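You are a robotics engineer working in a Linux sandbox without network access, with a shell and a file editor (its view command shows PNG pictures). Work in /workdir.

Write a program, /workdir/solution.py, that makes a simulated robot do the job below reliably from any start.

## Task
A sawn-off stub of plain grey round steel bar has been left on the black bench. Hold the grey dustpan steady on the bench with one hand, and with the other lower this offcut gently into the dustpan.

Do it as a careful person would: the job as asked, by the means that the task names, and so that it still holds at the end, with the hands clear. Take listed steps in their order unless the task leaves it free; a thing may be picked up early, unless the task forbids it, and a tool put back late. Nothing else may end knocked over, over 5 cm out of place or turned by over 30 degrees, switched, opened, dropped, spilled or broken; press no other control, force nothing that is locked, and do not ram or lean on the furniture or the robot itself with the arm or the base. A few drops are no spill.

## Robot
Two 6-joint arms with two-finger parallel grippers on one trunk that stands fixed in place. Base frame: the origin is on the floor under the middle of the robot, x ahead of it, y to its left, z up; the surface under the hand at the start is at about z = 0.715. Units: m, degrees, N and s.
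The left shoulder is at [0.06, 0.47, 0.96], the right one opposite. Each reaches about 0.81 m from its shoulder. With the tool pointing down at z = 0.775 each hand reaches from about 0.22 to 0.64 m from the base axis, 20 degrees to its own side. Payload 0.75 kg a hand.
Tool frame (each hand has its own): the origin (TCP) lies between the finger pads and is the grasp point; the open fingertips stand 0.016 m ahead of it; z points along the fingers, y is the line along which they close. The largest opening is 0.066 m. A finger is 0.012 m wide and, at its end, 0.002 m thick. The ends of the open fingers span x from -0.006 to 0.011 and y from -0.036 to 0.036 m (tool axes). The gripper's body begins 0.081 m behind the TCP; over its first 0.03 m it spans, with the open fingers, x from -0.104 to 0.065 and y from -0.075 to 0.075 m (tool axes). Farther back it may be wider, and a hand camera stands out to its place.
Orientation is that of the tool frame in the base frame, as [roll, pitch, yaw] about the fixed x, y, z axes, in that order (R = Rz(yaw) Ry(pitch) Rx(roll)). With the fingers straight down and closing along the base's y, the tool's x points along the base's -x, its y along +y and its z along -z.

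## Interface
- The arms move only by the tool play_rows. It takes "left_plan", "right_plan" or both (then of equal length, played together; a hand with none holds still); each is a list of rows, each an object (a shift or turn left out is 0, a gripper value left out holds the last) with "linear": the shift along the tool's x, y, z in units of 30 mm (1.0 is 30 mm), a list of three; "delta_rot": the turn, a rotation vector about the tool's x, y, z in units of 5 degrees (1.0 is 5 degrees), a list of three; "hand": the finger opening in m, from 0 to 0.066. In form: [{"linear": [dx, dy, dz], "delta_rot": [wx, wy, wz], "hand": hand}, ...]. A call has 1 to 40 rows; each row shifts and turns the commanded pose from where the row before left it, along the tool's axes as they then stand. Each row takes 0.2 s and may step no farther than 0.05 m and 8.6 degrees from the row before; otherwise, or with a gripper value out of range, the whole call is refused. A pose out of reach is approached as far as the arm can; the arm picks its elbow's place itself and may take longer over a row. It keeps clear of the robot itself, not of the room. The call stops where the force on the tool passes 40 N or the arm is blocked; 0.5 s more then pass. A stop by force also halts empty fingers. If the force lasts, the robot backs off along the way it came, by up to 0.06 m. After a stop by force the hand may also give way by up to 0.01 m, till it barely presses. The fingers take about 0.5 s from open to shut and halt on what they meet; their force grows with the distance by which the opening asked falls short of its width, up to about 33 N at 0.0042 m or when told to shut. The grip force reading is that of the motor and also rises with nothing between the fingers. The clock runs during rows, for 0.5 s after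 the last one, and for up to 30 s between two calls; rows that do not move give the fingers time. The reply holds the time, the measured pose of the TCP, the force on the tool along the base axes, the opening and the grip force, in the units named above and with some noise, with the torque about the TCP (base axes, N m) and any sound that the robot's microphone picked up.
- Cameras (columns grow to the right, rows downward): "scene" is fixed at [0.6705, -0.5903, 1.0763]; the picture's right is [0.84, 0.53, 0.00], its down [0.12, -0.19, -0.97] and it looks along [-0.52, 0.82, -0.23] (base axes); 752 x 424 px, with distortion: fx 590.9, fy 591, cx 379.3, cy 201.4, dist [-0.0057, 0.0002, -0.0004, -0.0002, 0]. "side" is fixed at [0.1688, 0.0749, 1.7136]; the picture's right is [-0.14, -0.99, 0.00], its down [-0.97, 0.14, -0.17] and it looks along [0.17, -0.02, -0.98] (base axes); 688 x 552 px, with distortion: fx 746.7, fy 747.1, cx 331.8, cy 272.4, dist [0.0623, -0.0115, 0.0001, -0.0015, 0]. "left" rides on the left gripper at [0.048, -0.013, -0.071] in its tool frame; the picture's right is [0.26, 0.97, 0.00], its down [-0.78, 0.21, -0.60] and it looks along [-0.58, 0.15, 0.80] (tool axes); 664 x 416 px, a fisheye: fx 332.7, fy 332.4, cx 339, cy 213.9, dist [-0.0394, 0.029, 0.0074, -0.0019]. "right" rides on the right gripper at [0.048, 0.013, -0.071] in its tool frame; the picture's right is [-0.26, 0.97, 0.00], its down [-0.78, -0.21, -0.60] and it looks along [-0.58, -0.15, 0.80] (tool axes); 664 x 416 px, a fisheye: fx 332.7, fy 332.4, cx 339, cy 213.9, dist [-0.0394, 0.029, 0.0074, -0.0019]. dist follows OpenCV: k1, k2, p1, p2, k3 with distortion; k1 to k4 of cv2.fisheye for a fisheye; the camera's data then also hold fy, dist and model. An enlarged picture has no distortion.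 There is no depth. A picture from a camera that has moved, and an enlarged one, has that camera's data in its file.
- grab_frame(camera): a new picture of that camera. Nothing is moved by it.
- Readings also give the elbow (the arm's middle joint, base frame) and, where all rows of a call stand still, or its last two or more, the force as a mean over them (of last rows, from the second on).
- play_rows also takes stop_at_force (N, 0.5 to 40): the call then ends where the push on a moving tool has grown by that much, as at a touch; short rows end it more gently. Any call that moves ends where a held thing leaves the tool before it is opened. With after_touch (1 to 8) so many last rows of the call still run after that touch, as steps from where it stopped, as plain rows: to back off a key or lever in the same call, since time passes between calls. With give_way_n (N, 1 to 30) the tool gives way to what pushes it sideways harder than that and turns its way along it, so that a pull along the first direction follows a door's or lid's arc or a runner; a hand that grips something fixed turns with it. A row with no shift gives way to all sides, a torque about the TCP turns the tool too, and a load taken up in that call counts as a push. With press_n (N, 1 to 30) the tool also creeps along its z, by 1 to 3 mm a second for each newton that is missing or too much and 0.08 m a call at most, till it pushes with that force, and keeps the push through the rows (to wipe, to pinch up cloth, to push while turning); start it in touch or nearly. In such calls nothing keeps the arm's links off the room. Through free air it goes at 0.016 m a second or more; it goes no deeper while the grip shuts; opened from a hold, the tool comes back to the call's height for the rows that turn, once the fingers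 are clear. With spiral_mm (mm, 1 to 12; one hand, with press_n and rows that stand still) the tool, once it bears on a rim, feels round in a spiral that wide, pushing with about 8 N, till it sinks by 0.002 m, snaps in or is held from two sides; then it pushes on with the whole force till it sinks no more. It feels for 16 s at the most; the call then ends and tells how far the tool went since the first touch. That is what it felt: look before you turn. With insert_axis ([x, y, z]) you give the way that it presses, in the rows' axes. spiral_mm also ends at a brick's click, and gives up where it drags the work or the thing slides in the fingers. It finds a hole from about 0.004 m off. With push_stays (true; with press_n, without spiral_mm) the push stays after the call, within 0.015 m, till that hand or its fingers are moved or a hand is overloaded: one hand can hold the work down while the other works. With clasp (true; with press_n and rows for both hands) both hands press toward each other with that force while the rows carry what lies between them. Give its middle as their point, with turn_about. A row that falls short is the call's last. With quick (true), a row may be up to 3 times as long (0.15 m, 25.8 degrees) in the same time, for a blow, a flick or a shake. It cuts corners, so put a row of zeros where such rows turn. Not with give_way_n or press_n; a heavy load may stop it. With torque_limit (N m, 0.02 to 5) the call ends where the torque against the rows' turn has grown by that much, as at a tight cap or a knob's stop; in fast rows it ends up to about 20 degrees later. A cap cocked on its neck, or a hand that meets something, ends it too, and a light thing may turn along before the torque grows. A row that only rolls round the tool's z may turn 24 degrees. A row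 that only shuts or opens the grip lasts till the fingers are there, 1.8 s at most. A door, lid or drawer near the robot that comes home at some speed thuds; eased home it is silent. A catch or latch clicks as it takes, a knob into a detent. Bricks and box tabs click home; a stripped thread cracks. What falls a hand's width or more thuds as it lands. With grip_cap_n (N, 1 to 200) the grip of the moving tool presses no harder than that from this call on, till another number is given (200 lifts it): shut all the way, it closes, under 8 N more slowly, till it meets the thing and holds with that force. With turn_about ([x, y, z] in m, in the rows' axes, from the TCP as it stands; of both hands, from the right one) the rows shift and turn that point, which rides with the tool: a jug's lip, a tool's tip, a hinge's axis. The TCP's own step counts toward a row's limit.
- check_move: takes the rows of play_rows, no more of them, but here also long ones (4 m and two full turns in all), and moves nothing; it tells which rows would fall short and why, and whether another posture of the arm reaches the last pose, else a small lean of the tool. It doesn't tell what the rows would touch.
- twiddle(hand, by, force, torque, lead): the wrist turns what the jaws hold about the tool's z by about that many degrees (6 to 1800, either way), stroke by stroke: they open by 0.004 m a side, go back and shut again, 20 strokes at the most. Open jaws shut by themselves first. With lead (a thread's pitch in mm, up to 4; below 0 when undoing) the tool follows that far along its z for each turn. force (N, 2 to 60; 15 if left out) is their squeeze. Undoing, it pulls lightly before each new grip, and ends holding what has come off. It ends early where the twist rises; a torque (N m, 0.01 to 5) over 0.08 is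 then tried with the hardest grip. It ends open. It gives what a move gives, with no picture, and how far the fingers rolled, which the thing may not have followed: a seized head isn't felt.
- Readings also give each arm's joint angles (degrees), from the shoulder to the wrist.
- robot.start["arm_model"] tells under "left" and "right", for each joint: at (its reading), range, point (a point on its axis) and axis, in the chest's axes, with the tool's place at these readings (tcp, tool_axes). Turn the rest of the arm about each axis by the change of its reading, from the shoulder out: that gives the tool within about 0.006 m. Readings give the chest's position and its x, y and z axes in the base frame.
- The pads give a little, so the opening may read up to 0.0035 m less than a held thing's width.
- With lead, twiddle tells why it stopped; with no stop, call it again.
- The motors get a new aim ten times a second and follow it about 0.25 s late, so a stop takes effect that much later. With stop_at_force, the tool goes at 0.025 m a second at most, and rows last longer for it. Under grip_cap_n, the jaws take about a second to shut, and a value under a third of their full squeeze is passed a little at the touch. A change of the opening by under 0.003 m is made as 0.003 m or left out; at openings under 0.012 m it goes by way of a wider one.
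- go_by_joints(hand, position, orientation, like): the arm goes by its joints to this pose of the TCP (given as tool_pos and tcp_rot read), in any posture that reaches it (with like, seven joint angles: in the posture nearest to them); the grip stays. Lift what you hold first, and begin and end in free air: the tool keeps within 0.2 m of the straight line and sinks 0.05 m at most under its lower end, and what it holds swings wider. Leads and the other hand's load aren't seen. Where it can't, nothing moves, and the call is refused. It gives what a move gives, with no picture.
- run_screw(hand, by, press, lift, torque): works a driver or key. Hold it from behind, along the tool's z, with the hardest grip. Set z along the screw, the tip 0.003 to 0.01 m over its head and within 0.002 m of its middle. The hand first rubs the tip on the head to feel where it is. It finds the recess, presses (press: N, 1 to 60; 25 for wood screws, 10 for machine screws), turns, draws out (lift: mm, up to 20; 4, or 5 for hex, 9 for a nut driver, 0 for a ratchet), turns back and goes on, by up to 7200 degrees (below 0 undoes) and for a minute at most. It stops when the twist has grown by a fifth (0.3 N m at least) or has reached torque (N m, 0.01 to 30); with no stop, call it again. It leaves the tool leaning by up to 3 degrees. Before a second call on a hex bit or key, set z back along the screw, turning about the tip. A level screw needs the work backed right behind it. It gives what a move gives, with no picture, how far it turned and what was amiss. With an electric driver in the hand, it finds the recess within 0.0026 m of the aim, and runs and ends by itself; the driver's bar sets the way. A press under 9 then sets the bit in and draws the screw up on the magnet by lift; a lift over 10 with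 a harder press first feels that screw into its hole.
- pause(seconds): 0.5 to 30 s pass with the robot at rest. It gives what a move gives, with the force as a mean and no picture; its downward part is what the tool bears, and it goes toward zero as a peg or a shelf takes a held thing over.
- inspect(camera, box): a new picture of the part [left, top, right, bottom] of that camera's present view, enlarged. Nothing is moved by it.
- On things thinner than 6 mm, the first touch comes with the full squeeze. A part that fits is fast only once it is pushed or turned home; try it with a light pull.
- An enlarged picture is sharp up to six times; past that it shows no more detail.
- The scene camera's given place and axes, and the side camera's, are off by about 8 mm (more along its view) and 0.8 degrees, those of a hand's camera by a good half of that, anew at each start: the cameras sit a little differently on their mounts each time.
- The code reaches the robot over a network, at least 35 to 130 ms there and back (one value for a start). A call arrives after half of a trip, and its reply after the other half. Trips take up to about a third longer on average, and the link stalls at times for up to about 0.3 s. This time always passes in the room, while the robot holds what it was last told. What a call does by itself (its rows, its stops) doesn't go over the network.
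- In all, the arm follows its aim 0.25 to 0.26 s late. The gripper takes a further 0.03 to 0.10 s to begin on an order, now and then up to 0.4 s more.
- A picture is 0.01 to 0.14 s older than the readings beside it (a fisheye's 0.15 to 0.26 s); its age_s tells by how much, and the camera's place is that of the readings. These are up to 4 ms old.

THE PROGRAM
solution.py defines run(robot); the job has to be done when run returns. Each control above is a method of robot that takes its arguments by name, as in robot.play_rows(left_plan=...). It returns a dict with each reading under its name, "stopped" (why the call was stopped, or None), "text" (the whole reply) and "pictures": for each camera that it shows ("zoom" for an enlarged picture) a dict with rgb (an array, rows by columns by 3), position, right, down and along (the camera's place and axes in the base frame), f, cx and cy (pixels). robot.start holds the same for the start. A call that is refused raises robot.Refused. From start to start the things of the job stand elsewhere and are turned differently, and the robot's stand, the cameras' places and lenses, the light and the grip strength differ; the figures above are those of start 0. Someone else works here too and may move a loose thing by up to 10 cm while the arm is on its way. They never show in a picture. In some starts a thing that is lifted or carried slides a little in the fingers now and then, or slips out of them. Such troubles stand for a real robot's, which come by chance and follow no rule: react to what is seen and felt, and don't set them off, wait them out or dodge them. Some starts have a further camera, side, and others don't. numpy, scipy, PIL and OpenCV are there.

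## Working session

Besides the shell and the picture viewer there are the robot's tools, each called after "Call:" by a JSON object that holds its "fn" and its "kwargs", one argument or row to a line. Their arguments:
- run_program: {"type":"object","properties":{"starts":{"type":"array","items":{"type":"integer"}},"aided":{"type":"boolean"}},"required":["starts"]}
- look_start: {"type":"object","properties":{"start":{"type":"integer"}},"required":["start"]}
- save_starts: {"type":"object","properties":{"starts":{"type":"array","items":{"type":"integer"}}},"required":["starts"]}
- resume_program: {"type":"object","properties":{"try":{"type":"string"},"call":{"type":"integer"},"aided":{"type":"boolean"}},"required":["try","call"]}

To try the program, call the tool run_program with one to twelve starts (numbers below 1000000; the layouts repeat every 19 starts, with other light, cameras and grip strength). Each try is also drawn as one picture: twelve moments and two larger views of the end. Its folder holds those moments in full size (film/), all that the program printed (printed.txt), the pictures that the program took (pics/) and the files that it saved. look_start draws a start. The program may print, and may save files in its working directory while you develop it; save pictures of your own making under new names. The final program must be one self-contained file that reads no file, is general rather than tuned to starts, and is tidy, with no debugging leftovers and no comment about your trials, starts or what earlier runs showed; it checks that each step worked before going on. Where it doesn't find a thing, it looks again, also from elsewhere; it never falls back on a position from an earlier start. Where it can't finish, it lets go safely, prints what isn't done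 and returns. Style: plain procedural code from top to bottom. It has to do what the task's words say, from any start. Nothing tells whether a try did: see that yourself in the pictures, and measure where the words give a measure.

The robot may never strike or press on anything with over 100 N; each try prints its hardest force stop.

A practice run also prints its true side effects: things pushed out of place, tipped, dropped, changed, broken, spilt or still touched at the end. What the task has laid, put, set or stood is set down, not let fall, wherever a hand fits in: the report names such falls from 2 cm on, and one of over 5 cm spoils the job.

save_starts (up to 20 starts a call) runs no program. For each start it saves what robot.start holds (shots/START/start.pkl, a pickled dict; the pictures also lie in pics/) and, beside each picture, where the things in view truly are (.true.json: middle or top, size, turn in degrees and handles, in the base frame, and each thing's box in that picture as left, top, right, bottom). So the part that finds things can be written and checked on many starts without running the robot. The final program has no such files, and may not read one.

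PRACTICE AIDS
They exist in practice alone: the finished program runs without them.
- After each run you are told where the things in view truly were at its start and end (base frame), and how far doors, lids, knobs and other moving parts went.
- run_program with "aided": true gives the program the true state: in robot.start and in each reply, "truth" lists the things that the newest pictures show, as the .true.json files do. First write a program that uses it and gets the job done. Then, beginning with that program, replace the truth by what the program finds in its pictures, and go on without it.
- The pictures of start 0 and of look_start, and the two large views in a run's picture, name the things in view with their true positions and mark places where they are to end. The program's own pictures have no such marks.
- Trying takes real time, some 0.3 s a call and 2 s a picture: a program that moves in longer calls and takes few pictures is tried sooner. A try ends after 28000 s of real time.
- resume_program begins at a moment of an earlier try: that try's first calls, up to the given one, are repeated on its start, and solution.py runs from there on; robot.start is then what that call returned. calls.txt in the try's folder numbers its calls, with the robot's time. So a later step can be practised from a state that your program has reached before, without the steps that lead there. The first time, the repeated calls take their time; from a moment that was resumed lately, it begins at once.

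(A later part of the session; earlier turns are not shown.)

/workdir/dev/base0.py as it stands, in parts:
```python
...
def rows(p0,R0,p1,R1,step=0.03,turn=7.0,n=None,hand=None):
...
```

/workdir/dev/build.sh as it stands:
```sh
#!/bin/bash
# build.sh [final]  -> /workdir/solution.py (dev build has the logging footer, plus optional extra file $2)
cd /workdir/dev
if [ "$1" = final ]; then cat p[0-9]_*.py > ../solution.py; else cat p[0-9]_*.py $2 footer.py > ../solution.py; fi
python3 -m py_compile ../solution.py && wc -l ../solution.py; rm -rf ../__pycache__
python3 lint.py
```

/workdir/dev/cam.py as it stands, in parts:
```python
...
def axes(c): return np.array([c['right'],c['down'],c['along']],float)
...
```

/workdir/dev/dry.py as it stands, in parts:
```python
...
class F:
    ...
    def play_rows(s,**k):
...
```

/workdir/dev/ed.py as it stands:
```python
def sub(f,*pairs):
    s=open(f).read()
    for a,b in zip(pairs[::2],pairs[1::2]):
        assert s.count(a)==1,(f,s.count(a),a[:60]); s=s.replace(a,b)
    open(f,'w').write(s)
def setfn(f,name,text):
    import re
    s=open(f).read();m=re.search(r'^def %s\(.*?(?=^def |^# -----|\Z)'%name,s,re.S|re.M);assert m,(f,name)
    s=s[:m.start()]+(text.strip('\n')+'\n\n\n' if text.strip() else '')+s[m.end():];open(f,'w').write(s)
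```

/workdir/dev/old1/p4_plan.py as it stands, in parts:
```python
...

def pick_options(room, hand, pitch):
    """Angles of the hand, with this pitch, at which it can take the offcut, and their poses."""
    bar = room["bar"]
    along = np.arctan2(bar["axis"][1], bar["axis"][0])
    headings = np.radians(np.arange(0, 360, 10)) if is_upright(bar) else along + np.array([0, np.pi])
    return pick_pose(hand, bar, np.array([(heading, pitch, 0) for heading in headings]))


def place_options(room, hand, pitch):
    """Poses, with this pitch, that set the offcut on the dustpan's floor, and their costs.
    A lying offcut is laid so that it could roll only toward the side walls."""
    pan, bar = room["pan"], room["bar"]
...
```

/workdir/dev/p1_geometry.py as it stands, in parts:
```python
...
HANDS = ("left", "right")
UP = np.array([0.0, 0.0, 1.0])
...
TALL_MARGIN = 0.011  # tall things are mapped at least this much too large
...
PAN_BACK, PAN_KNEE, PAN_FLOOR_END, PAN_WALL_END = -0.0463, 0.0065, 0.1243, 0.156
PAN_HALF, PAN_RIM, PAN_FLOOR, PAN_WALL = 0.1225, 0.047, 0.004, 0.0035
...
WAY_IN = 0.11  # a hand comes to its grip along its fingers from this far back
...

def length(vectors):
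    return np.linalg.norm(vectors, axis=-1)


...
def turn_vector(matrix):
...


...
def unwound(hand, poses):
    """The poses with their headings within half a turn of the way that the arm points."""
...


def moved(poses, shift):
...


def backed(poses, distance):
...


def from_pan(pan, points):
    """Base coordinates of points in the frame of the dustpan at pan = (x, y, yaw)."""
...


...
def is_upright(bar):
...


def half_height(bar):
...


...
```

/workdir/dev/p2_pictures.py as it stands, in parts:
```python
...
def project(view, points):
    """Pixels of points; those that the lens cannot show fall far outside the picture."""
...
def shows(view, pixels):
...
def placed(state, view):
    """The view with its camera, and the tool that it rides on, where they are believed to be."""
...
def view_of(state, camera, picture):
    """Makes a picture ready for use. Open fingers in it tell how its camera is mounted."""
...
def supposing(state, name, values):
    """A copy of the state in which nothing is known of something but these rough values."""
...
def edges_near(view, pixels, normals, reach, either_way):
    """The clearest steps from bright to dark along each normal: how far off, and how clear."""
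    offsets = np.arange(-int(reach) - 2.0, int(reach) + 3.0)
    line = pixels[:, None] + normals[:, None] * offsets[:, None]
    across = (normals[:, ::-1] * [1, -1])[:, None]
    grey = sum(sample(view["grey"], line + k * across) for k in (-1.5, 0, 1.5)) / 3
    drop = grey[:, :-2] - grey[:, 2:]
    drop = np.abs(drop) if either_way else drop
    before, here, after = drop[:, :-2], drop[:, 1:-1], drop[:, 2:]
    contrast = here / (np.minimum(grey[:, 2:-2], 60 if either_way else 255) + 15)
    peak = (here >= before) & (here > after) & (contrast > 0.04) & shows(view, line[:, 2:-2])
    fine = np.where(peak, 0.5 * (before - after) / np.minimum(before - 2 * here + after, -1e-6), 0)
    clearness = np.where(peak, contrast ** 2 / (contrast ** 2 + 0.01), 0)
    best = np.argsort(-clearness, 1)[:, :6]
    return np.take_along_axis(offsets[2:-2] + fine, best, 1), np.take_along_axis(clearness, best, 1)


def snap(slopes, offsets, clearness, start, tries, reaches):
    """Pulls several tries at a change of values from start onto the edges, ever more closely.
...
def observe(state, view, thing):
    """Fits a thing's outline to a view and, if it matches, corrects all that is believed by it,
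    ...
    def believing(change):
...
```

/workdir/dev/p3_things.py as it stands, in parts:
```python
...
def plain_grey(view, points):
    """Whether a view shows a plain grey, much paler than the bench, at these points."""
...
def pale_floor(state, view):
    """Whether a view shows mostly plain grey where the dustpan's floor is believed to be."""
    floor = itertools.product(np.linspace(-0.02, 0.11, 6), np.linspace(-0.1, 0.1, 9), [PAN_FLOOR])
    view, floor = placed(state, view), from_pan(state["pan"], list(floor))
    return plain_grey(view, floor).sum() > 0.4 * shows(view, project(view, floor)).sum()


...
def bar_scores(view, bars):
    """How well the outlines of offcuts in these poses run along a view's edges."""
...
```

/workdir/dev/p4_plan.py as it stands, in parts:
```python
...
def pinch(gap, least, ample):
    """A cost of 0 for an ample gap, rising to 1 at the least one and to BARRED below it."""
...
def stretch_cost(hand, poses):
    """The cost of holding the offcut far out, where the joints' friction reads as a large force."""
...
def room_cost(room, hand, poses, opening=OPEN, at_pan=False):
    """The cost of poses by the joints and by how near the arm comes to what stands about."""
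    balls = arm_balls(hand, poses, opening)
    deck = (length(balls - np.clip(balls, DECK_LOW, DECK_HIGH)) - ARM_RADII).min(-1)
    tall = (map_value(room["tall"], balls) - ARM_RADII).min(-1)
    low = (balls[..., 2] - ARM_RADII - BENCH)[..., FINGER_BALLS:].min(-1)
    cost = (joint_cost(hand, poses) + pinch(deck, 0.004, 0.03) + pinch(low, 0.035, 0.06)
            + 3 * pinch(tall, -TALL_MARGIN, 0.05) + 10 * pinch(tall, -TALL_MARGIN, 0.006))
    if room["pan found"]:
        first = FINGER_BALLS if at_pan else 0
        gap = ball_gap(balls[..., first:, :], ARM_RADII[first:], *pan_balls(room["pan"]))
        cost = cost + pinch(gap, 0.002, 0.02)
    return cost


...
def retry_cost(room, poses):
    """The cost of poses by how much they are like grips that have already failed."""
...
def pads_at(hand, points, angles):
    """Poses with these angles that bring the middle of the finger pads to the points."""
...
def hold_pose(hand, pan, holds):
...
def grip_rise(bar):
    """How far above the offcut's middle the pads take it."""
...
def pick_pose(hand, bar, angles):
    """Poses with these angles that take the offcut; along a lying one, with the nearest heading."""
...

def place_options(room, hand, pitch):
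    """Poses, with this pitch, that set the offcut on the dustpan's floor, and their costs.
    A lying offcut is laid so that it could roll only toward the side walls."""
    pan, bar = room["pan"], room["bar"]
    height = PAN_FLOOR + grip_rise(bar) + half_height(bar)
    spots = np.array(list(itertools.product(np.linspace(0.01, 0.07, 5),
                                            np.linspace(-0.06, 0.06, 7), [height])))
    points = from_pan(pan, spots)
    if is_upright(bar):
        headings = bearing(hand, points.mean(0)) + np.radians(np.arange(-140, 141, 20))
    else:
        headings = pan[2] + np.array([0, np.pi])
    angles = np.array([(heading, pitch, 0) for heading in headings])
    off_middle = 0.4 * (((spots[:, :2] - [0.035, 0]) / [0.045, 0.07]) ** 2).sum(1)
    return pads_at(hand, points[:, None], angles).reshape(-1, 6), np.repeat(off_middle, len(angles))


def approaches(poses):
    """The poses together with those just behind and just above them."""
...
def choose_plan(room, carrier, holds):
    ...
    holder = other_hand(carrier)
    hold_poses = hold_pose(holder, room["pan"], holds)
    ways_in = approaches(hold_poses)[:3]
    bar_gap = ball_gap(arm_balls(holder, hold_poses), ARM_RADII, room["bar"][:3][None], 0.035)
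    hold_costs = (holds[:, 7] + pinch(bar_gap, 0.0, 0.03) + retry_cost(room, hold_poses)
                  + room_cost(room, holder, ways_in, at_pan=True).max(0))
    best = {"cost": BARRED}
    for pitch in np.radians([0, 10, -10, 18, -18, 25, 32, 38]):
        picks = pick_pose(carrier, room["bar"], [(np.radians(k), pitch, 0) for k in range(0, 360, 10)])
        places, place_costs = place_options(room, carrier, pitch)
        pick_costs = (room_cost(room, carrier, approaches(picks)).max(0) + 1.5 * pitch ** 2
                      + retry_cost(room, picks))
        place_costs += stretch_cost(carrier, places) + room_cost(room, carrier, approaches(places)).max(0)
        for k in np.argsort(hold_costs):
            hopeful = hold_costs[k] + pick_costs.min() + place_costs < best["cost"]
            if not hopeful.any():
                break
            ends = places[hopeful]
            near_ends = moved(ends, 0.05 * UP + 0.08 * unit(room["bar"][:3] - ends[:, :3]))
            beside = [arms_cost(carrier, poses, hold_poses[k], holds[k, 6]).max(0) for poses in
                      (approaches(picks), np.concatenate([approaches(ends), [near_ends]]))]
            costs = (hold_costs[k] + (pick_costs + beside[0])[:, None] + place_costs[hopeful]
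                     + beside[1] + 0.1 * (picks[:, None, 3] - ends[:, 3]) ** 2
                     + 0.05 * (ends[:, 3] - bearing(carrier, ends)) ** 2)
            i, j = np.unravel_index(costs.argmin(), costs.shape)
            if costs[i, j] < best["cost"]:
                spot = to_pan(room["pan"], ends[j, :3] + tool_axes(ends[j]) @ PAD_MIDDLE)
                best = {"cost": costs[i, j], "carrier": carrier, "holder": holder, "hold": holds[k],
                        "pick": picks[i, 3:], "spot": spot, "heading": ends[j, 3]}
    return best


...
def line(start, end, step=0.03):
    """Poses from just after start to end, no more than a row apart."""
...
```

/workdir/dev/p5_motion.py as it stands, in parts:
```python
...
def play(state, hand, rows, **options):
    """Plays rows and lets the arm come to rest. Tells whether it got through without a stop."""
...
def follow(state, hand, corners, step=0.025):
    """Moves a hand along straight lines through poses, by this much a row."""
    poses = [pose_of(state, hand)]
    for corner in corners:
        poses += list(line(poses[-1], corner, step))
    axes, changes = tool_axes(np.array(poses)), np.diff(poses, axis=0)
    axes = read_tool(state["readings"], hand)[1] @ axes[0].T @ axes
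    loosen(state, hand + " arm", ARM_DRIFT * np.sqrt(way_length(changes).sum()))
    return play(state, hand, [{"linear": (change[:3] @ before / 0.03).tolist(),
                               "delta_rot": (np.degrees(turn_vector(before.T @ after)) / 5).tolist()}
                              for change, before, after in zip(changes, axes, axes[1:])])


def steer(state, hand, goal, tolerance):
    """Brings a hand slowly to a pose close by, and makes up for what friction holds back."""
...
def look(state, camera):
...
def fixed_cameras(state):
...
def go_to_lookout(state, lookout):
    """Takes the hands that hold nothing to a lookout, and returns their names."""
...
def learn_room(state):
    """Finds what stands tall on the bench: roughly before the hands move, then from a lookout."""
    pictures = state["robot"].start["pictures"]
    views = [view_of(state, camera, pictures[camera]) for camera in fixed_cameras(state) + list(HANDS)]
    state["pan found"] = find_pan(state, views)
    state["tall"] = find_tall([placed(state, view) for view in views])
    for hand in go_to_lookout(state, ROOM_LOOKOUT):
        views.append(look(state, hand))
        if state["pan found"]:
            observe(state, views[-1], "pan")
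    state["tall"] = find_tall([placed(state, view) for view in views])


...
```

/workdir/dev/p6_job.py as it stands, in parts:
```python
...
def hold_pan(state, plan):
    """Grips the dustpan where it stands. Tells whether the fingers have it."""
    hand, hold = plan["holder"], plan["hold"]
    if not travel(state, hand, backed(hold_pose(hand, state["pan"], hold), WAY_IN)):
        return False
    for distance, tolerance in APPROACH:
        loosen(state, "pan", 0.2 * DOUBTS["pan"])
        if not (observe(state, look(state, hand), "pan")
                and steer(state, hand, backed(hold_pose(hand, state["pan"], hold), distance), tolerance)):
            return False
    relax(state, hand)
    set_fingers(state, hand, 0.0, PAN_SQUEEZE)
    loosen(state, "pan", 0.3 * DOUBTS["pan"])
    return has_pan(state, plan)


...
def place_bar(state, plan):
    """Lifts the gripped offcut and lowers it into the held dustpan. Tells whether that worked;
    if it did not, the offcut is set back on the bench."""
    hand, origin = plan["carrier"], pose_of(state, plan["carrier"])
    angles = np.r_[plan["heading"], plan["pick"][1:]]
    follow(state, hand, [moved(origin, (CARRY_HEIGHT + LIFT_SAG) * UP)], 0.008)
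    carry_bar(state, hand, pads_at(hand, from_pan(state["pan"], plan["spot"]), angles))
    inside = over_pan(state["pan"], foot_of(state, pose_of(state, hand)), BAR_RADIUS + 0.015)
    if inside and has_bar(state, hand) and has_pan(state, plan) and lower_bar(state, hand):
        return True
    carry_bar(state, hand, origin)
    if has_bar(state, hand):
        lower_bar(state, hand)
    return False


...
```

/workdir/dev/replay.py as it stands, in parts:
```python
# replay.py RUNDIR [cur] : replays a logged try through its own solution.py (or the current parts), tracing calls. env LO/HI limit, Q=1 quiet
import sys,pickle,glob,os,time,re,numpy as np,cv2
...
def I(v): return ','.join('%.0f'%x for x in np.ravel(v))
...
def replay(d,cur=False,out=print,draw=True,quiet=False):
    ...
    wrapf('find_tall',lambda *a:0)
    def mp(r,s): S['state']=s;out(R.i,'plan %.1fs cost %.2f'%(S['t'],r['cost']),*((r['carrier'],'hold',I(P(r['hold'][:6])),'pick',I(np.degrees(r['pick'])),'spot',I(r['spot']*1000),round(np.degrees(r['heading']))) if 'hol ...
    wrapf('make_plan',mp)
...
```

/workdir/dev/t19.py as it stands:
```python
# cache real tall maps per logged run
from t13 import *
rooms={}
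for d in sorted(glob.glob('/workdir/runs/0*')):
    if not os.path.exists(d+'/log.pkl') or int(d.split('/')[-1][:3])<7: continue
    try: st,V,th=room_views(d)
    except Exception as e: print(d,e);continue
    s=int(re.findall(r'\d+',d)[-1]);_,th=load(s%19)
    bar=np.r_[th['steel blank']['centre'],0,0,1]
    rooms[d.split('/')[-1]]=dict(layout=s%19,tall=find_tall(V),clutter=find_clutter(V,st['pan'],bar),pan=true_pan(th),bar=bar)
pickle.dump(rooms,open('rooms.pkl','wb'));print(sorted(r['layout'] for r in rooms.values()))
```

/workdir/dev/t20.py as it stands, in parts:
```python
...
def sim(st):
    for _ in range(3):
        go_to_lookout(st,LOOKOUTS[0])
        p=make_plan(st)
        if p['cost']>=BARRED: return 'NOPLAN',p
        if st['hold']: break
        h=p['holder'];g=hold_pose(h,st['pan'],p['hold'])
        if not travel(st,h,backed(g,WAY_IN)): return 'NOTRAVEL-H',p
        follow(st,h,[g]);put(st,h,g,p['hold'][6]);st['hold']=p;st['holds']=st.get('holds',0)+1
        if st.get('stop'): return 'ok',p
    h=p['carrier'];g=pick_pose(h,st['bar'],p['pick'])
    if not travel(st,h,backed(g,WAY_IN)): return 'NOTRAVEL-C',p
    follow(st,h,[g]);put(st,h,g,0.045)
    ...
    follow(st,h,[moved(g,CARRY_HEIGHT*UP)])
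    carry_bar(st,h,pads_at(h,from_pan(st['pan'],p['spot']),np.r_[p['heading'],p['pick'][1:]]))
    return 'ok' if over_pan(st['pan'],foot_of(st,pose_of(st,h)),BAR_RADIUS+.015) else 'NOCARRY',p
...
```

```bash
cd /workdir/dev; export OMP_NUM_THREADS=1; python3 t20.py all 8 > /tmp/a.txt 2>&1 & python3 t20.py all 6 lying > /tmp/b.txt 2>&1; wait; cat /tmp/a.txt | tr '\n' ';'; echo; cat /tmp/b.txt
```

```text
0 8 / 8;1 8 / 8;2 8 / 8;3 8 / 8;4 8 / 8;5 8 / 8;6 8 / 8;7 8 / 8;8 8 / 8;9 8 / 8;10 8 / 8;11 8 / 8;12 8 / 8;13 8 / 8;14 8 / 8;15 8 / 8;16 8 / 8;17 8 / 8;18 8 / 8;
   0 007_start0 [ 330. -150.] [1.  0.3] NOPLAN cost 100.0 holds 1 [0. 0.] truegap 172 barpost 234 map 216
   0 007_start0 [436. -79.] [1.  0.1] NOPLAN cost 100.0 holds 1 [0. 0.] truegap 172 barpost 110 map 92
   0 007_start0 [ 307. -166.] [-0.8 -0.6] NOPLAN cost 100.0 holds 1 [0. 0.] truegap 172 barpost 263 map 245
   0 007_start0 [434. -65.] [1. 0.] NOPLAN cost 100.0 holds 1 [0. 0.] truegap 172 barpost 99 map 81
   0 007_start0 [ 396. -103.] [ 0.4 -0.9] NOPLAN cost 100.0 holds 1 [0. 0.] truegap 172 barpost 156 map 138
   0 007_start0 [310. -28.] [1.  0.2] NOPLAN cost 100.0 holds 1 [0. 0.] truegap 172 barpost 202 map 186
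0 0 / 6
   1 010_start20 [ 338. -201.] [-0.8 -0.7] NOPLAN cost 100.0 holds 1 [0. 0.] truegap 260 barpost 319 map 290
   1 012_start39 [ 362. -151.] [-0.8 -0.6] NOPLAN cost 100.0 holds 1 [0. 0.] truegap 260 barpost 271 map 234
   1 007_start1 [ 216. -102.] [-0.5  0.8] NOPLAN cost 100.0 holds 1 [0. 0.] truegap 260 barpost 378 map 323
1 3 / 6
   2 008_start2 [ 234. -387.] [ 0.1 -1. ] NOPLAN cost 100.0 holds 1 [0. 0.] truegap 36 barpost 465 map 468
   2 008_start2 [ 206. -269.] [-0.8  0.7] NOPLAN cost 100.0 holds 1 [0. 0.] truegap 36 barpost 396 map 403
2 4 / 6
   3 008_start3 [ 221. -219.] [ 0.4 -0.9] NOPLAN cost 100.0 holds 1 [0. 0.] truegap 89 barpost 388 map 361
3 5 / 6
   4 008_start4 [ 333. -220.] [0.8 0.5] NOPLAN cost 100.0 holds 1 [0. 0.] truegap 54 barpost 311 map 298
   4 009_start4 [ 329. -201.] [-0.9  0.5] NOPLAN cost 100.0 holds 1 [0. 0.] truegap 54 barpost 297 map 290
   4 010_start23 [ 307. -280.] [ 1.  -0.2] NOPLAN cost 100.0 holds 1 [0. 0.] truegap 54 barpost 378 map 373
   4 008_start4 [ 287. -168.] [ 0.2 -1. ] NOPLAN cost 100.0 holds 1 [0. 0.] truegap 54 barpost 301 map 294
   4 009_start4 [ 340. -218.] [0.6 0.8] NOPLAN cost 100.0 holds 1 [0. 0.] truegap 54 barpost 309 map 298
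   4 010_start23 [ 322. -216.] [0. 1.] NOPLAN cost 100.0 holds 1 [0. 0.] truegap 54 barpost 315 map 315
4 0 / 6
5 6 / 6
   6 008_start6 [ 250. -245.] [ 0.1 -1. ] NOPLAN cost 100.0 holds 1 [0. 0.] truegap 242 barpost 387 map 301
   6 009_start6 [ 288. -134.] [-0.9 -0.3] NOPLAN cost 100.0 holds 1 [0. 0.] truegap 242 barpost 302 map 236
6 4 / 6
7 6 / 6
   8 012_start27 [ 205. -208.] [0.6 0.8] NOPLAN cost 100.0 holds 1 [0. 0.] truegap 172 barpost 331 map 318
8 5 / 6
   9 012_start28 [ 398. -152.] [0.8 0.6] NOPLAN cost 100.0 holds 1 [0. 0.] truegap 132 barpost 233 map 220
9 5 / 6
   10 012_start29 [ 345. -111.] [0.6 0.8] NOPLAN cost 100.0 holds 1 [0. 0.] truegap 78 barpost 194 map 188
10 5 / 6
   11 009_start11 [ 314. -134.] [-0.5 -0.9] NOPLAN cost 100.0 holds 1 [0. 0.] truegap 133 barpost 227 map 199
   11 009_start11 [ 323. -182.] [1.  0.2] NOPLAN cost 100.0 holds 1 [0. 0.] truegap 133 barpost 239 map 214
   11 009_start11 [ 317. -166.] [0.9 0.3] NOPLAN cost 100.0 holds 1 [0. 0.] truegap 133 barpost 239 map 214
   11 009_start11 [ 243. -257.] [-0.9 -0.4] NOPLAN cost 100.0 holds 1 [0. 0.] truegap 133 barpost 347 map 323
   11 009_start11 [ 262. -257.] [0.6 0.8] NOPLAN cost 100.0 holds 1 [0. 0.] truegap 133 barpost 335 map 312
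   11 009_start11 [ 327. -251.] [-0.9 -0.4] NOPLAN cost 100.0 holds 1 [0. 0.] truegap 133 barpost 283 map 262
11 0 / 6
   12 010_start12 [239. -71.] [0.2 1. ] NOPLAN cost 100.0 holds 1 [0. 0.] truegap 93 barpost 217 map 233
   12 010_start12 [ 278. -103.] [-0.  1.] NOPLAN cost 100.0 holds 1 [0. 0.] truegap 93 barpost 196 map 202
   12 010_start12 [ 256. -223.] [ 1. -0.] NOPLAN cost 100.0 holds 1 [0. 0.] truegap 93 barpost 294 map 287
   12 010_start12 [ 305. -181.] [-0.8 -0.6] NOPLAN cost 100.0 holds 1 [0. 0.] truegap 93 barpost 228 map 220
   12 010_start12 [ 303. -124.] [-1.   0.2] NOPLAN cost 100.0 holds 1 [0. 0.] truegap 93 barpost 188 map 188
   12 010_start12 [ 243. -109.] [-0. -1.] NOPLAN cost 100.0 holds 1 [0. 0.] truegap 93 barpost 228 map 237
12 0 / 6
   13 013_start32 [ 268. -244.] [ 0.8 -0.6] NOPLAN cost 100.0 holds 1 [0. 0.] truegap 59 barpost 117 map 88
   13 012_start32 [ 281. -355.] [-0.8 -0.6] NOPLAN cost 100.0 holds 1 [0. 0.] truegap 59 barpost 67 map 45
   13 013_start32 [ 258. -371.] [1.  0.2] NOPLAN cost 100.0 holds 1 [0. 0.] truegap 59 barpost 90 map 60
13 3 / 6
14 6 / 6
   15 012_start34 [ 467. -150.] [0.5 0.8] ok cost 4.2 holds 1 [59. 32.] truegap 7 barpost 128 map 128
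   15 010_start15 [ 468. -128.] [ 0.9 -0.4] NOCARRY cost 8.4 holds 1 [158. -18.] truegap 58 barpost 110 map 110
   15 013_start34 [ 461. -178.] [-0.1  1. ] ok cost 3.6 holds 1 [93. 32.] truegap 3 barpost 155 map 152
15 5 / 6
16 6 / 6
17 6 / 6
   18 010_start18 [ 355. -257.] [-0.7 -0.7] NOPLAN cost 100.0 holds 1 [0. 0.] truegap 74 barpost 301 map 279
   18 010_start18 [ 257. -388.] [-1.  -0.2] NOPLAN cost 100.0 holds 1 [0. 0.] truegap 74 barpost 467 map 446
   18 010_start18 [ 316. -261.] [ 0.4 -0.9] NOPLAN cost 100.0 holds 1 [0. 0.] truegap 74 barpost 334 map 312
   18 010_start18 [ 367. -305.] [0.9 0.3] NOPLAN cost 100.0 holds 1 [0. 0.] truegap 74 barpost 330 map 310
   18 010_start18 [ 359. -296.] [-0. -1.] NOPLAN cost 100.0 holds 1 [0. 0.] truegap 74 barpost 326 map 305
   18 010_start18 [ 246. -388.] [0.6 0.8] NOPLAN cost 100.0 holds 1 [0. 0.] truegap 74 barpost 474 map 453
18 0 / 6
```

```bash
cd /workdir/dev; python3 - <<'EOF'
from ed import *
setfn('p4_plan.py','place_options','''def place_options(room, hand, pitch):
    """Poses, with this pitch, that set the offcut on the dustpan's floor, and their costs.
    A lying offcut is best laid so that it could roll only toward the side walls."""
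    pan, bar = room["pan"], room["bar"]
    height = PAN_FLOOR + grip_rise(bar) + half_height(bar)
    spots = combinations(np.linspace(0.01, 0.07, 5), np.linspace(-0.06, 0.06, 7), [height])
    angles = combinations(pan[2] + np.radians(np.arange(0, 360, 20)), [pitch], [0])
    off_middle = 0.4 * length((spots[:, :2] - [0.035, 0]) / [0.045, 0.07]) ** 2
    askew = 3 * np.sin(angles[:, 0] - pan[2]) ** 2 * (not is_upright(bar))
    poses = pads_at(hand, from_pan(pan, spots)[:, None], angles)
    return poses.reshape(-1, 6), np.ravel(off_middle[:, None] + askew)
''')
sub('p1_geometry.py','def length(vectors):','''def combinations(*values):
    return np.array(list(itertools.product(*values)))


def length(vectors):''')
sub('p3_things.py','''    floor = itertools.product(np.linspace(-0.02, 0.11, 6), np.linspace(-0.1, 0.1, 9), [PAN_FLOOR])
    view, floor = placed(state, view), from_pan(state["pan"], list(floor))''','''    floor = combinations(np.linspace(-0.02, 0.11, 6), np.linspace(-0.1, 0.1, 9), [PAN_FLOOR])
    view, floor = placed(state, view), from_pan(state["pan"], floor)''')
EOF
export OMP_NUM_THREADS=1; python3 t20.py 0,1,2,3,4,6,8 6 lying > /tmp/a.txt 2>&1 & python3 t20.py 9,10,11,12,13,15,18 6 lying > /tmp/b.txt 2>&1; wait; cat /tmp/a.txt /tmp/b.txt | cut -c1-100
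```

```text
0 6 / 6
   1 010_start20 [ 338. -201.] [-0.8 -0.7] NOPLAN cost 100.0 holds 1 [0. 0.] truegap 260 barpost 319
   1 012_start39 [ 362. -151.] [-0.8 -0.6] NOPLAN cost 100.0 holds 1 [0. 0.] truegap 260 barpost 271
   1 007_start1 [ 216. -102.] [-0.5  0.8] NOPLAN cost 100.0 holds 1 [0. 0.] truegap 260 barpost 378 
1 3 / 6
   2 008_start2 [ 234. -387.] [ 0.1 -1. ] NOPLAN cost 100.0 holds 1 [0. 0.] truegap 36 barpost 465 m
   2 008_start2 [ 206. -269.] [-0.8  0.7] NOPLAN cost 100.0 holds 1 [0. 0.] truegap 36 barpost 396 m
2 4 / 6
   3 008_start3 [ 221. -219.] [ 0.4 -0.9] NOPLAN cost 100.0 holds 1 [0. 0.] truegap 89 barpost 388 m
3 5 / 6
   4 008_start4 [ 333. -220.] [0.8 0.5] NOPLAN cost 100.0 holds 1 [0. 0.] truegap 54 barpost 311 map
   4 009_start4 [ 340. -218.] [0.6 0.8] NOPLAN cost 100.0 holds 1 [0. 0.] truegap 54 barpost 309 map
4 4 / 6
   6 008_start6 [ 250. -245.] [ 0.1 -1. ] NOPLAN cost 100.0 holds 1 [0. 0.] truegap 242 barpost 387 
   6 009_start6 [ 288. -134.] [-0.9 -0.3] NOPLAN cost 100.0 holds 1 [0. 0.] truegap 242 barpost 302 
6 4 / 6
   8 012_start27 [ 205. -208.] [0.6 0.8] NOPLAN cost 100.0 holds 1 [0. 0.] truegap 172 barpost 331 m
8 5 / 6
   9 012_start28 [ 398. -152.] [0.8 0.6] NOPLAN cost 100.0 holds 1 [0. 0.] truegap 132 barpost 233 m
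9 5 / 6
10 6 / 6
11 6 / 6
   12 010_start12 [239. -71.] [0.2 1. ] NOPLAN cost 100.0 holds 1 [0. 0.] truegap 93 barpost 217 map
   12 010_start12 [ 305. -181.] [-0.8 -0.6] NOPLAN cost 100.0 holds 1 [0. 0.] truegap 93 barpost 228
   12 010_start12 [ 243. -109.] [-0. -1.] NOPLAN cost 100.0 holds 1 [0. 0.] truegap 93 barpost 228 m
12 3 / 6
   13 013_start32 [ 268. -244.] [ 0.8 -0.6] NOPLAN cost 100.0 holds 1 [0. 0.] truegap 59 barpost 117
   13 012_start32 [ 281. -355.] [-0.8 -0.6] NOPLAN cost 100.0 holds 1 [0. 0.] truegap 59 barpost 67 
   13 013_start32 [ 258. -371.] [1.  0.2] NOPLAN cost 100.0 holds 1 [0. 0.] truegap 59 barpost 90 ma
13 3 / 6
   15 012_start34 [ 467. -150.] [0.5 0.8] ok cost 4.2 holds 1 [59. 32.] truegap 7 barpost 128 map 12
   15 010_start15 [ 468. -128.] [ 0.9 -0.4] NOCARRY cost 8.8 holds 1 [158. -18.] truegap 58 barpost 
   15 013_start34 [ 461. -178.] [-0.1  1. ] ok cost 3.6 holds 1 [93. 32.] truegap 3 barpost 155 map 
15 5 / 6
18 6 / 6
```

```bash
cd /workdir/dev; python3 - <<'EOF'
from ed import *
sub('p4_plan.py','def place_options(room, hand, pitch):','''def pick_options(room, hand, pitch):
    """Poses that take the offcut so that it can be set down with this pitch, and their costs.
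    A lying offcut leaves only two headings, so the hand may lean a little if it has to."""
    leans = np.radians([0] if is_upright(room["bar"]) else [-18, -9, 0, 9, 18])
    headings = np.radians(np.arange(0, 360, 10 if is_upright(room["bar"]) else 180))
    angles = combinations(headings, leans, 0.8 * leans)
    return (pick_pose(hand, room["bar"], angles + [0, pitch, 0]),
            1.5 * pitch ** 2 + 30 * length(angles[:, 1:]) ** 2)


def place_options(room, hand, pitch):''',
'''        picks = pick_pose(carrier, room["bar"], [(np.radians(k), pitch, 0) for k in range(0, 360, 10)])
        places, place_costs = place_options(room, carrier, pitch)
        pick_costs = (room_cost(room, carrier, approaches(picks)).max(0) + 1.5 * pitch ** 2
                      + retry_cost(room, picks))
        place_costs += stretch_cost(carrier, places) + room_cost(room, carrier, approaches(places)).max(0)
''','''        picks, pick_costs = pick_options(room, carrier, pitch)
        places, place_costs = place_options(room, carrier, pitch)
        pick_costs += room_cost(room, carrier, approaches(picks)).max(0) + retry_cost(room, picks)
        place_costs += room_cost(room, carrier, approaches(places)).max(0)
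''','''    poses = pads_at(hand, from_pan(pan, spots)[:, None], angles)
    return poses.reshape(-1, 6), np.ravel(off_middle[:, None] + askew)
''','''    poses = pads_at(hand, from_pan(pan, spots)[:, None], angles)
    return poses.reshape(-1, 6), np.ravel(off_middle[:, None] + askew + stretch_cost(hand, poses))
''','''"pick": picks[i, 3:], "spot": spot, "heading": ends[j, 3]}''','''"pick": picks[i, 3:], "spot": spot, "place": ends[j, 3:]}''')
sub('p6_job.py','''    angles = np.r_[plan["heading"], plan["pick"][1:]]\n''','','plan["spot"]), angles))','plan["spot"]), plan["place"]))')
sub('t20.py',"np.r_[p['heading'],p['pick'][1:]]","p['place']")
sub('t12.py',"np.r_[p['heading'],p['pick'][1:]]","p['place']")
sub('replay.py',"round(np.degrees(r['heading']))","I(np.degrees(r.get('place',r.get('heading'))))")
EOF
export OMP_NUM_THREADS=1; python3 t20.py 0,1,2,3,4,6,8 6 lying > /tmp/a.txt 2>&1 & python3 t20.py 9,10,11,12,13,15,18 6 lying > /tmp/b.txt 2>&1; wait; cat /tmp/a.txt /tmp/b.txt | cut -c1-100
```

```text
0 6 / 6
   1 007_start1 [ 216. -102.] [-0.5  0.8] NOPLAN cost 100.0 holds 1 [0. 0.] truegap 260 barpost 378 
1 5 / 6
   2 008_start2 [ 234. -387.] [ 0.1 -1. ] NOPLAN cost 100.0 holds 1 [0. 0.] truegap 36 barpost 465 m
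   2 008_start2 [ 206. -269.] [-0.8  0.7] NOPLAN cost 100.0 holds 1 [0. 0.] truegap 36 barpost 396 m
2 4 / 6
3 6 / 6
4 6 / 6
6 6 / 6
   8 012_start27 [ 205. -208.] [0.6 0.8] NOPLAN cost 100.0 holds 1 [0. 0.] truegap 172 barpost 331 m
8 5 / 6
9 6 / 6
10 6 / 6
11 6 / 6
12 6 / 6
   13 013_start32 [ 268. -244.] [ 0.8 -0.6] NOPLAN cost 100.0 holds 1 [0. 0.] truegap 59 barpost 117
   13 013_start32 [ 258. -371.] [1.  0.2] ok cost 18.5 holds 1 [192.   7.] truegap 4 barpost 90 map 
13 5 / 6
   15 012_start34 [ 467. -150.] [0.5 0.8] ok cost 4.1 holds 1 [59. 32.] truegap 3 barpost 128 map 12
   15 010_start15 [ 468. -128.] [ 0.9 -0.4] ok cost 5.3 holds 1 [158.  23.] truegap 5 barpost 110 ma
   15 013_start34 [ 461. -178.] [-0.1  1. ] ok cost 3.6 holds 1 [93. 32.] truegap 3 barpost 155 map 
15 6 / 6
18 6 / 6
```

```bash
cd /workdir/dev; python3 - <<'EOF'
from ed import *
sub('p4_plan.py','10 * pinch(tall, -TALL_MARGIN, 0.006)','20 * pinch(tall, -TALL_MARGIN, 0.02)')
EOF
export OMP_NUM_THREADS=1; python3 t22.py | tail -2; (python3 t20.py 15,13 6 lying; python3 t20.py 15,13,0 10) > /tmp/a.txt 2>&1 & python3 t12.py 0 19 > /tmp/b.txt 2>&1; wait; cat /tmp/a.txt /tmp/b.txt | cut -c1-140; ./build.sh
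```

```text
[ 305.6 -303.3  744.9] 0.025495097567963924 0.05 14.197358936619388 [-40.  38.   0.]
true gap 0.024008771254956894
   15 012_start34 [ 467. -150.] [0.5 0.8] ok cost 4.1 holds 1 [59. 32.] truegap 8 barpost 128 map 128
   15 013_start34 [ 413. -238.] [-1.  -0.1] ok cost 4.0 holds 1 [ 3. 32.] truegap 8 barpost 230 map 227
15 6 / 6
   13 013_start32 [ 268. -244.] [ 0.8 -0.6] NOPLAN cost 100.0 holds 1 [0. 0.] truegap 59 barpost 117 map 88
   13 013_start32 [ 258. -371.] [1.  0.2] ok cost 28.3 holds 1 [192.   7.] truegap 4 barpost 90 map 60
13 5 / 6
15 10 / 10
13 10 / 10
0 10 / 10
0 4.1s 1.31 right pan [353. 185. -43.] hold [-111.    0.   48.    0.    0.  -15.] pick [90. 32.] spot [ 70. -60.] span 0.536
1 4.6s 2.82 right pan [355. 111.  72.] hold [ 55. 121.  24.   0. -30.   0.] pick [100.  32.] spot [10. -0.] span 0.558
2 1.7s 1.29 right pan [ 377.  148. -164.] hold [-111.    0.   48.  180.  -15.  -15.] pick [120.  25.] spot [55. 60.] span 0.533
3 1.9s 0.47 right pan [ 350.  123. -143.] hold [-111.    0.   48.  180.    0.    0.] pick [100.  25.] spot [55. 20.] span 0.522
4 1.6s 2.18 right pan [352. 231. 176.] hold [-83.   0.  45. 180.   0. -15.] pick [130.  38.] spot [55. 60.] span 0.565
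5 3.1s 1.65 right pan [318.  70.  93.] hold [  55. -121.   24.    0.  -15.    0.] pick [90. 25.] spot [25. 20.] span 0.529
6 4.6s 2.19 right pan [333.  83.  68.] hold [  55. -121.   24.    0.  -30.    0.] pick [130.  25.] spot [10.  0.] span 0.544
7 1.9s 0.75 right pan [374. 157. -84.] hold [-83.   0.  45. 180.   0.   0.] pick [80. 32.] spot [ 55. -40.] span 0.532
8 2.4s 1.25 right pan [366. 185. -68.] hold [-111.    0.   48.  180.    0.    0.] pick [150.  32.] spot [ 70. -40.] span 0.544
9 1.6s 2.01 right pan [410. 216. -97.] hold [-83.   0.  45. 180.   0.   0.] pick [90. 38.] spot [ 70. -60.] span 0.563
10 4.3s 2.24 right pan [382. 124. 113.] hold [  25. -121.   33.    0.  -15.    0.] pick [90. 32.] spot [40. 60.] span 0.553
11 3.0s 1.51 right pan [368. 140. 152.] hold [-83.   0.  45. 180.  15. -30.] pick [110.  32.] spot [40. 60.] span 0.525
12 2.7s 3.23 right pan [302. 170. 136.] hold [  25. -121.   33.  180.    0.    0.] pick [120.  38.] spot [25. 40.] span 0.549
13 2.1s 1.88 right pan [355. -87. 128.] hold [  55. -121.   24.  180.   15.    0.] pick [180.  10.] spot [25. 40.] span 0.433
14 1.9s 0.84 right pan [ 349.  178. -141.] hold [-83.   0.  45. 180.   0.   0.] pick [80. 32.] spot [55. 40.] span 0.539
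15 2.6s 2.73 right pan [420.  80.  80.] hold [  55. -121.   24.    0.  -30.    0.] pick [80. 32.] spot [10. 40.] span 0.555
16 1.7s 0.64 right pan [341. 153. -76.] hold [-111.    0.   48.  180.    0.    0.] pick [100.  25.] spot [ 55. -40.] span 0.533
17 1.8s 1.07 right pan [369. 173. -99.] hold [-83.   0.  45. 180.   0.   0.] pick [150.  32.] spot [ 70. -20.] span 0.541
18 1.8s 1.93 right pan [445.  81. 131.] hold [  25. -121.   33.  180.   15.    0.] pick [100.  25.] spot [40. 60.] span 0.545
1304 ../solution.py
shadows edges_near line
undefined set() unused set() long lines 25
```

```bash
cd /workdir/dev; awk 'length>100 {print FILENAME":"FNR": "$0}' p[0-9]_*.py
```

```text
p2_pictures.py:37:     edges = [((PAN_FLOOR_END, -0.116, PAN_FLOOR), (PAN_FLOOR_END, 0.116, PAN_FLOOR), (-1, 0, 0), 22)]
p2_pictures.py:77:     points, steps, inward, facing = np.concatenate([np.broadcast_arrays(*part) for part in parts], -2)
p2_pictures.py:228:     state = {**state, name: np.array(values), "covariance": state["covariance"] * np.outer(kept, kept)}
p2_pictures.py:272:         pixels, ahead, inside = project(camera, points + 1e-4 * np.array([0 * steps, steps, bright]))
p2_pictures.py:288:         offsets, clearness = edges_near(view, pixels, normals, 2.5 * doubt + 6, thing in ("bar", "load"))
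p2_pictures.py:291:             np.linspace(0, scatter ** 4, count)[:, None] ** 0.25 * random.normal(size=(count, len(used))),
p2_pictures.py:298:     state.update(supposing(dict(believing(change), covariance=covariance - learnt), "picture", np.zeros(6)))
p3_things.py:9:     """Seen from above at this height: the way in which the picture gets brighter, up to length 1."""
p3_things.py:117:             score[k][likely] = bar_scores(view, np.hstack(np.broadcast_arrays(places[likely], axis)))
p3_things.py:122:         guesses.append((np.r_[places[i, j], axes[k]], [views[n] for n in np.argsort(-scores[:, k, i, j])]))
p3_things.py:137:             support = sum(observe(trial, view, "bar") for view in ranked if plain_grey(view, body).any())
p3_things.py:161:     """A map of the distance to the nearest other thing that is paler or more coloured than the bench."""
p4_plan.py:130:     return np.stack([poses, backed(poses, WAY_IN / 2), backed(poses, WAY_IN), moved(poses, 0.05 * UP)])
p5_motion.py:8:             state["readings"] = robot.play_rows(**{hand + "_plan": rows[first:first + 40]}, **options)
p5_motion.py:27:                                "delta_rot": (np.degrees(turn_vector(before.T @ after)) / 5).tolist()}
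p5_motion.py:91:     poses = {"left": unwound("left", lookout), "right": unwound("right", lookout * [1, -1, 1, -1, 1, -1])}
p5_motion.py:101:     views = [view_of(state, camera, pictures[camera]) for camera in fixed_cameras(state) + list(HANDS)]
p5_motion.py:114:         views = [look(state, camera) for camera in go_to_lookout(state, lookout) + fixed_cameras(state)]
p6_job.py:15:     """Whether the holding hand is at its grip, with as much between the fingers as it should have."""
p6_job.py:30:                 and steer(state, hand, backed(hold_pose(hand, state["pan"], hold), distance), tolerance)):
p6_job.py:55:         if not steer(state, hand, backed(pick_pose(hand, state["bar"], plan["pick"]), distance), tolerance):
p6_job.py:73:     trials = [supposing(state, "load", state["load"] + slide * down) for slide in np.arange(5) * 0.008]
p6_job.py:179:     return "the offcut was not lowered into the dustpan" if gripped else "the offcut was not gripped"
p6_job.py:191:             trouble = "the offcut was not found" if state["pan found"] else "the dustpan was not found"
p6_job.py:201:         print("Not confirmed: the offcut was lowered into the dustpan, but was not seen there after.")
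```

```bash
cd /workdir/dev; python3 - <<'EOF'
from ed import *
sub('p2_pictures.py',
'''    edges = [((PAN_FLOOR_END, -0.116, PAN_FLOOR), (PAN_FLOOR_END, 0.116, PAN_FLOOR), (-1, 0, 0), 22)]
    facing = [True]
''','''    lip = [(PAN_FLOOR_END, y, PAN_FLOOR) for y in (-0.116, 0.116)]
    edges, facing = [(*lip, (-1, 0, 0), 22)], [True]
''',
'''    points, steps, inward, facing = np.concatenate([np.broadcast_arrays(*part) for part in parts], -2)
''','''    parts = [np.broadcast_arrays(*part) for part in parts]
    points, steps, inward, facing = np.concatenate(parts, -2)
''',
'''    state = {**state, name: np.array(values), "covariance": state["covariance"] * np.outer(kept, kept)}
''','''    state = {**state, name: np.array(values)}
    state["covariance"] = state["covariance"] * np.outer(kept, kept)
''',
'''        pixels, ahead, inside = project(camera, points + 1e-4 * np.array([0 * steps, steps, bright]))
''','''        pixels = project(camera, points)
        ahead, inside = project(camera, points + 1e-4 * np.array([steps, bright]))
''',
'''        offsets, clearness = edges_near(view, pixels, normals, 2.5 * doubt + 6, thing in ("bar", "load"))
        step, matched, information = snap(
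            slopes, offsets, clearness * weights[:, None], change,
            np.linspace(0, scatter ** 4, count)[:, None] ** 0.25 * random.normal(size=(count, len(used))),
''','''        offsets, clearness = edges_near(view, pixels, normals, 2.5 * doubt + 6,
                                        either_way=thing in ("bar", "load"))
        sizes = np.linspace(0, scatter ** 4, count)[:, None] ** 0.25
        step, matched, information = snap(
            slopes, offsets, clearness * weights[:, None], change,
            sizes * random.normal(size=(count, len(used))),
''',
'''    state.update(supposing(dict(believing(change), covariance=covariance - learnt), "picture", np.zeros(6)))
''','''    state.update(believing(change), covariance=covariance - learnt)
    state.update(supposing(state, "picture", np.zeros(6)))
''',
'''    line = pixels[:, None] + normals''','''    probes = pixels[:, None] + normals''',
'line + k * across','probes + k * across','shows(view, line[:, 2:-2])','shows(view, probes[:, 2:-2])')
sub('p3_things.py',
'"""Seen from above at this height: the way in which the picture gets brighter, up to length 1."""','"""Seen from above at this height: which way the picture gets brighter, up to length 1."""',
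'''            score[k][likely] = bar_scores(view, np.hstack(np.broadcast_arrays(places[likely], axis)))
''','''            bars = np.hstack(np.broadcast_arrays(places[likely], axis))
            score[k][likely] = bar_scores(view, bars)
''',
'''        guesses.append((np.r_[places[i, j], axes[k]], [views[n] for n in np.argsort(-scores[:, k, i, j])]))
''','''        ranked = [views[n] for n in np.argsort(-scores[:, k, i, j])]
        guesses.append((np.r_[places[i, j], axes[k]], ranked))
''',
'''            support = sum(observe(trial, view, "bar") for view in ranked if plain_grey(view, body).any())
''','''            ranked = [view for view in ranked if plain_grey(view, body).any()]
            support = sum(observe(trial, view, "bar") for view in ranked)
''',
'"""A map of the distance to the nearest other thing that is paler or more coloured than the bench."""','"""A map of the distance to other things that are paler or more coloured than the bench."""')
sub('p4_plan.py','''    return np.stack([poses, backed(poses, WAY_IN / 2), backed(poses, WAY_IN), moved(poses, 0.05 * UP)])
''','''    behind = [backed(poses, distance) for distance in (0, WAY_IN / 2, WAY_IN)]
    return np.stack(behind + [moved(poses, 0.05 * UP)])
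''')
sub('p5_motion.py','''        try:
            state["readings"] = robot.play_rows(**{hand + "_plan": rows[first:first + 40]}, **options)
''','''        options[hand + "_plan"] = rows[first:first + 40]
        try:
            state["readings"] = robot.play_rows(**options)
''','''    return play(state, hand, [{"linear": (change[:3] @ before / 0.03).tolist(),
                               "delta_rot": (np.degrees(turn_vector(before.T @ after)) / 5).tolist()}
                              for change, before, after in zip(changes, axes, axes[1:])])
''','''    rows = [{"linear": (change[:3] @ before / 0.03).tolist(),
             "delta_rot": (np.degrees(turn_vector(before.T @ after)) / 5).tolist()}
            for change, before, after in zip(changes, axes, axes[1:])]
    return play(state, hand, rows)
''','''    poses = {"left": unwound("left", lookout), "right": unwound("right", lookout * [1, -1, 1, -1, 1, -1])}
''','''    mirrored = lookout * [1, -1, 1, -1, 1, -1]
    poses = {"left": unwound("left", lookout), "right": unwound("right", mirrored)}
''','''    pictures = state["robot"].start["pictures"]
    views = [view_of(state, camera, pictures[camera]) for camera in fixed_cameras(state) + list(HANDS)]
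''','''    pictures, cameras = state["robot"].start["pictures"], fixed_cameras(state) + list(HANDS)
    views = [view_of(state, camera, pictures[camera]) for camera in cameras]
''','''        views = [look(state, camera) for camera in go_to_lookout(state, lookout) + fixed_cameras(state)]
''','''        cameras = go_to_lookout(state, lookout) + fixed_cameras(state)
        views = [look(state, camera) for camera in cameras]
''')
sub('p6_job.py','"""Whether the holding hand is at its grip, with as much between the fingers as it should have."""','"""Whether the holding hand is at its grip, with the right thickness between the fingers."""',
'''        if not (observe(state, look(state, hand), "pan")
                and steer(state, hand, backed(hold_pose(hand, state["pan"], hold), distance), tolerance)):
            return False
''','''        if not observe(state, look(state, hand), "pan"):
            return False
        goal = backed(hold_pose(hand, state["pan"], hold), distance)
        if not steer(state, hand, goal, tolerance):
            return False
''','''        if not steer(state, hand, backed(pick_pose(hand, state["bar"], plan["pick"]), distance), tolerance):
''','''        goal = backed(pick_pose(hand, state["bar"], plan["pick"]), distance)
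        if not steer(state, hand, goal, tolerance):
''','''    return "the offcut was not lowered into the dustpan" if gripped else "the offcut was not gripped"
''','''    return "the offcut was not " + ("lowered into the dustpan" if gripped else "gripped")
''','''            trouble = "the offcut was not found" if state["pan found"] else "the dustpan was not found"
''','''            trouble = ("the offcut" if state["pan found"] else "the dustpan") + " was not found"
''','"Not confirmed: the offcut was lowered into the dustpan, but was not seen there after."','"Not confirmed: the offcut was lowered into the dustpan but is not seen there."')
EOF
./build.sh
```

```text
1321 ../solution.py
undefined set() unused set() long lines 1
```

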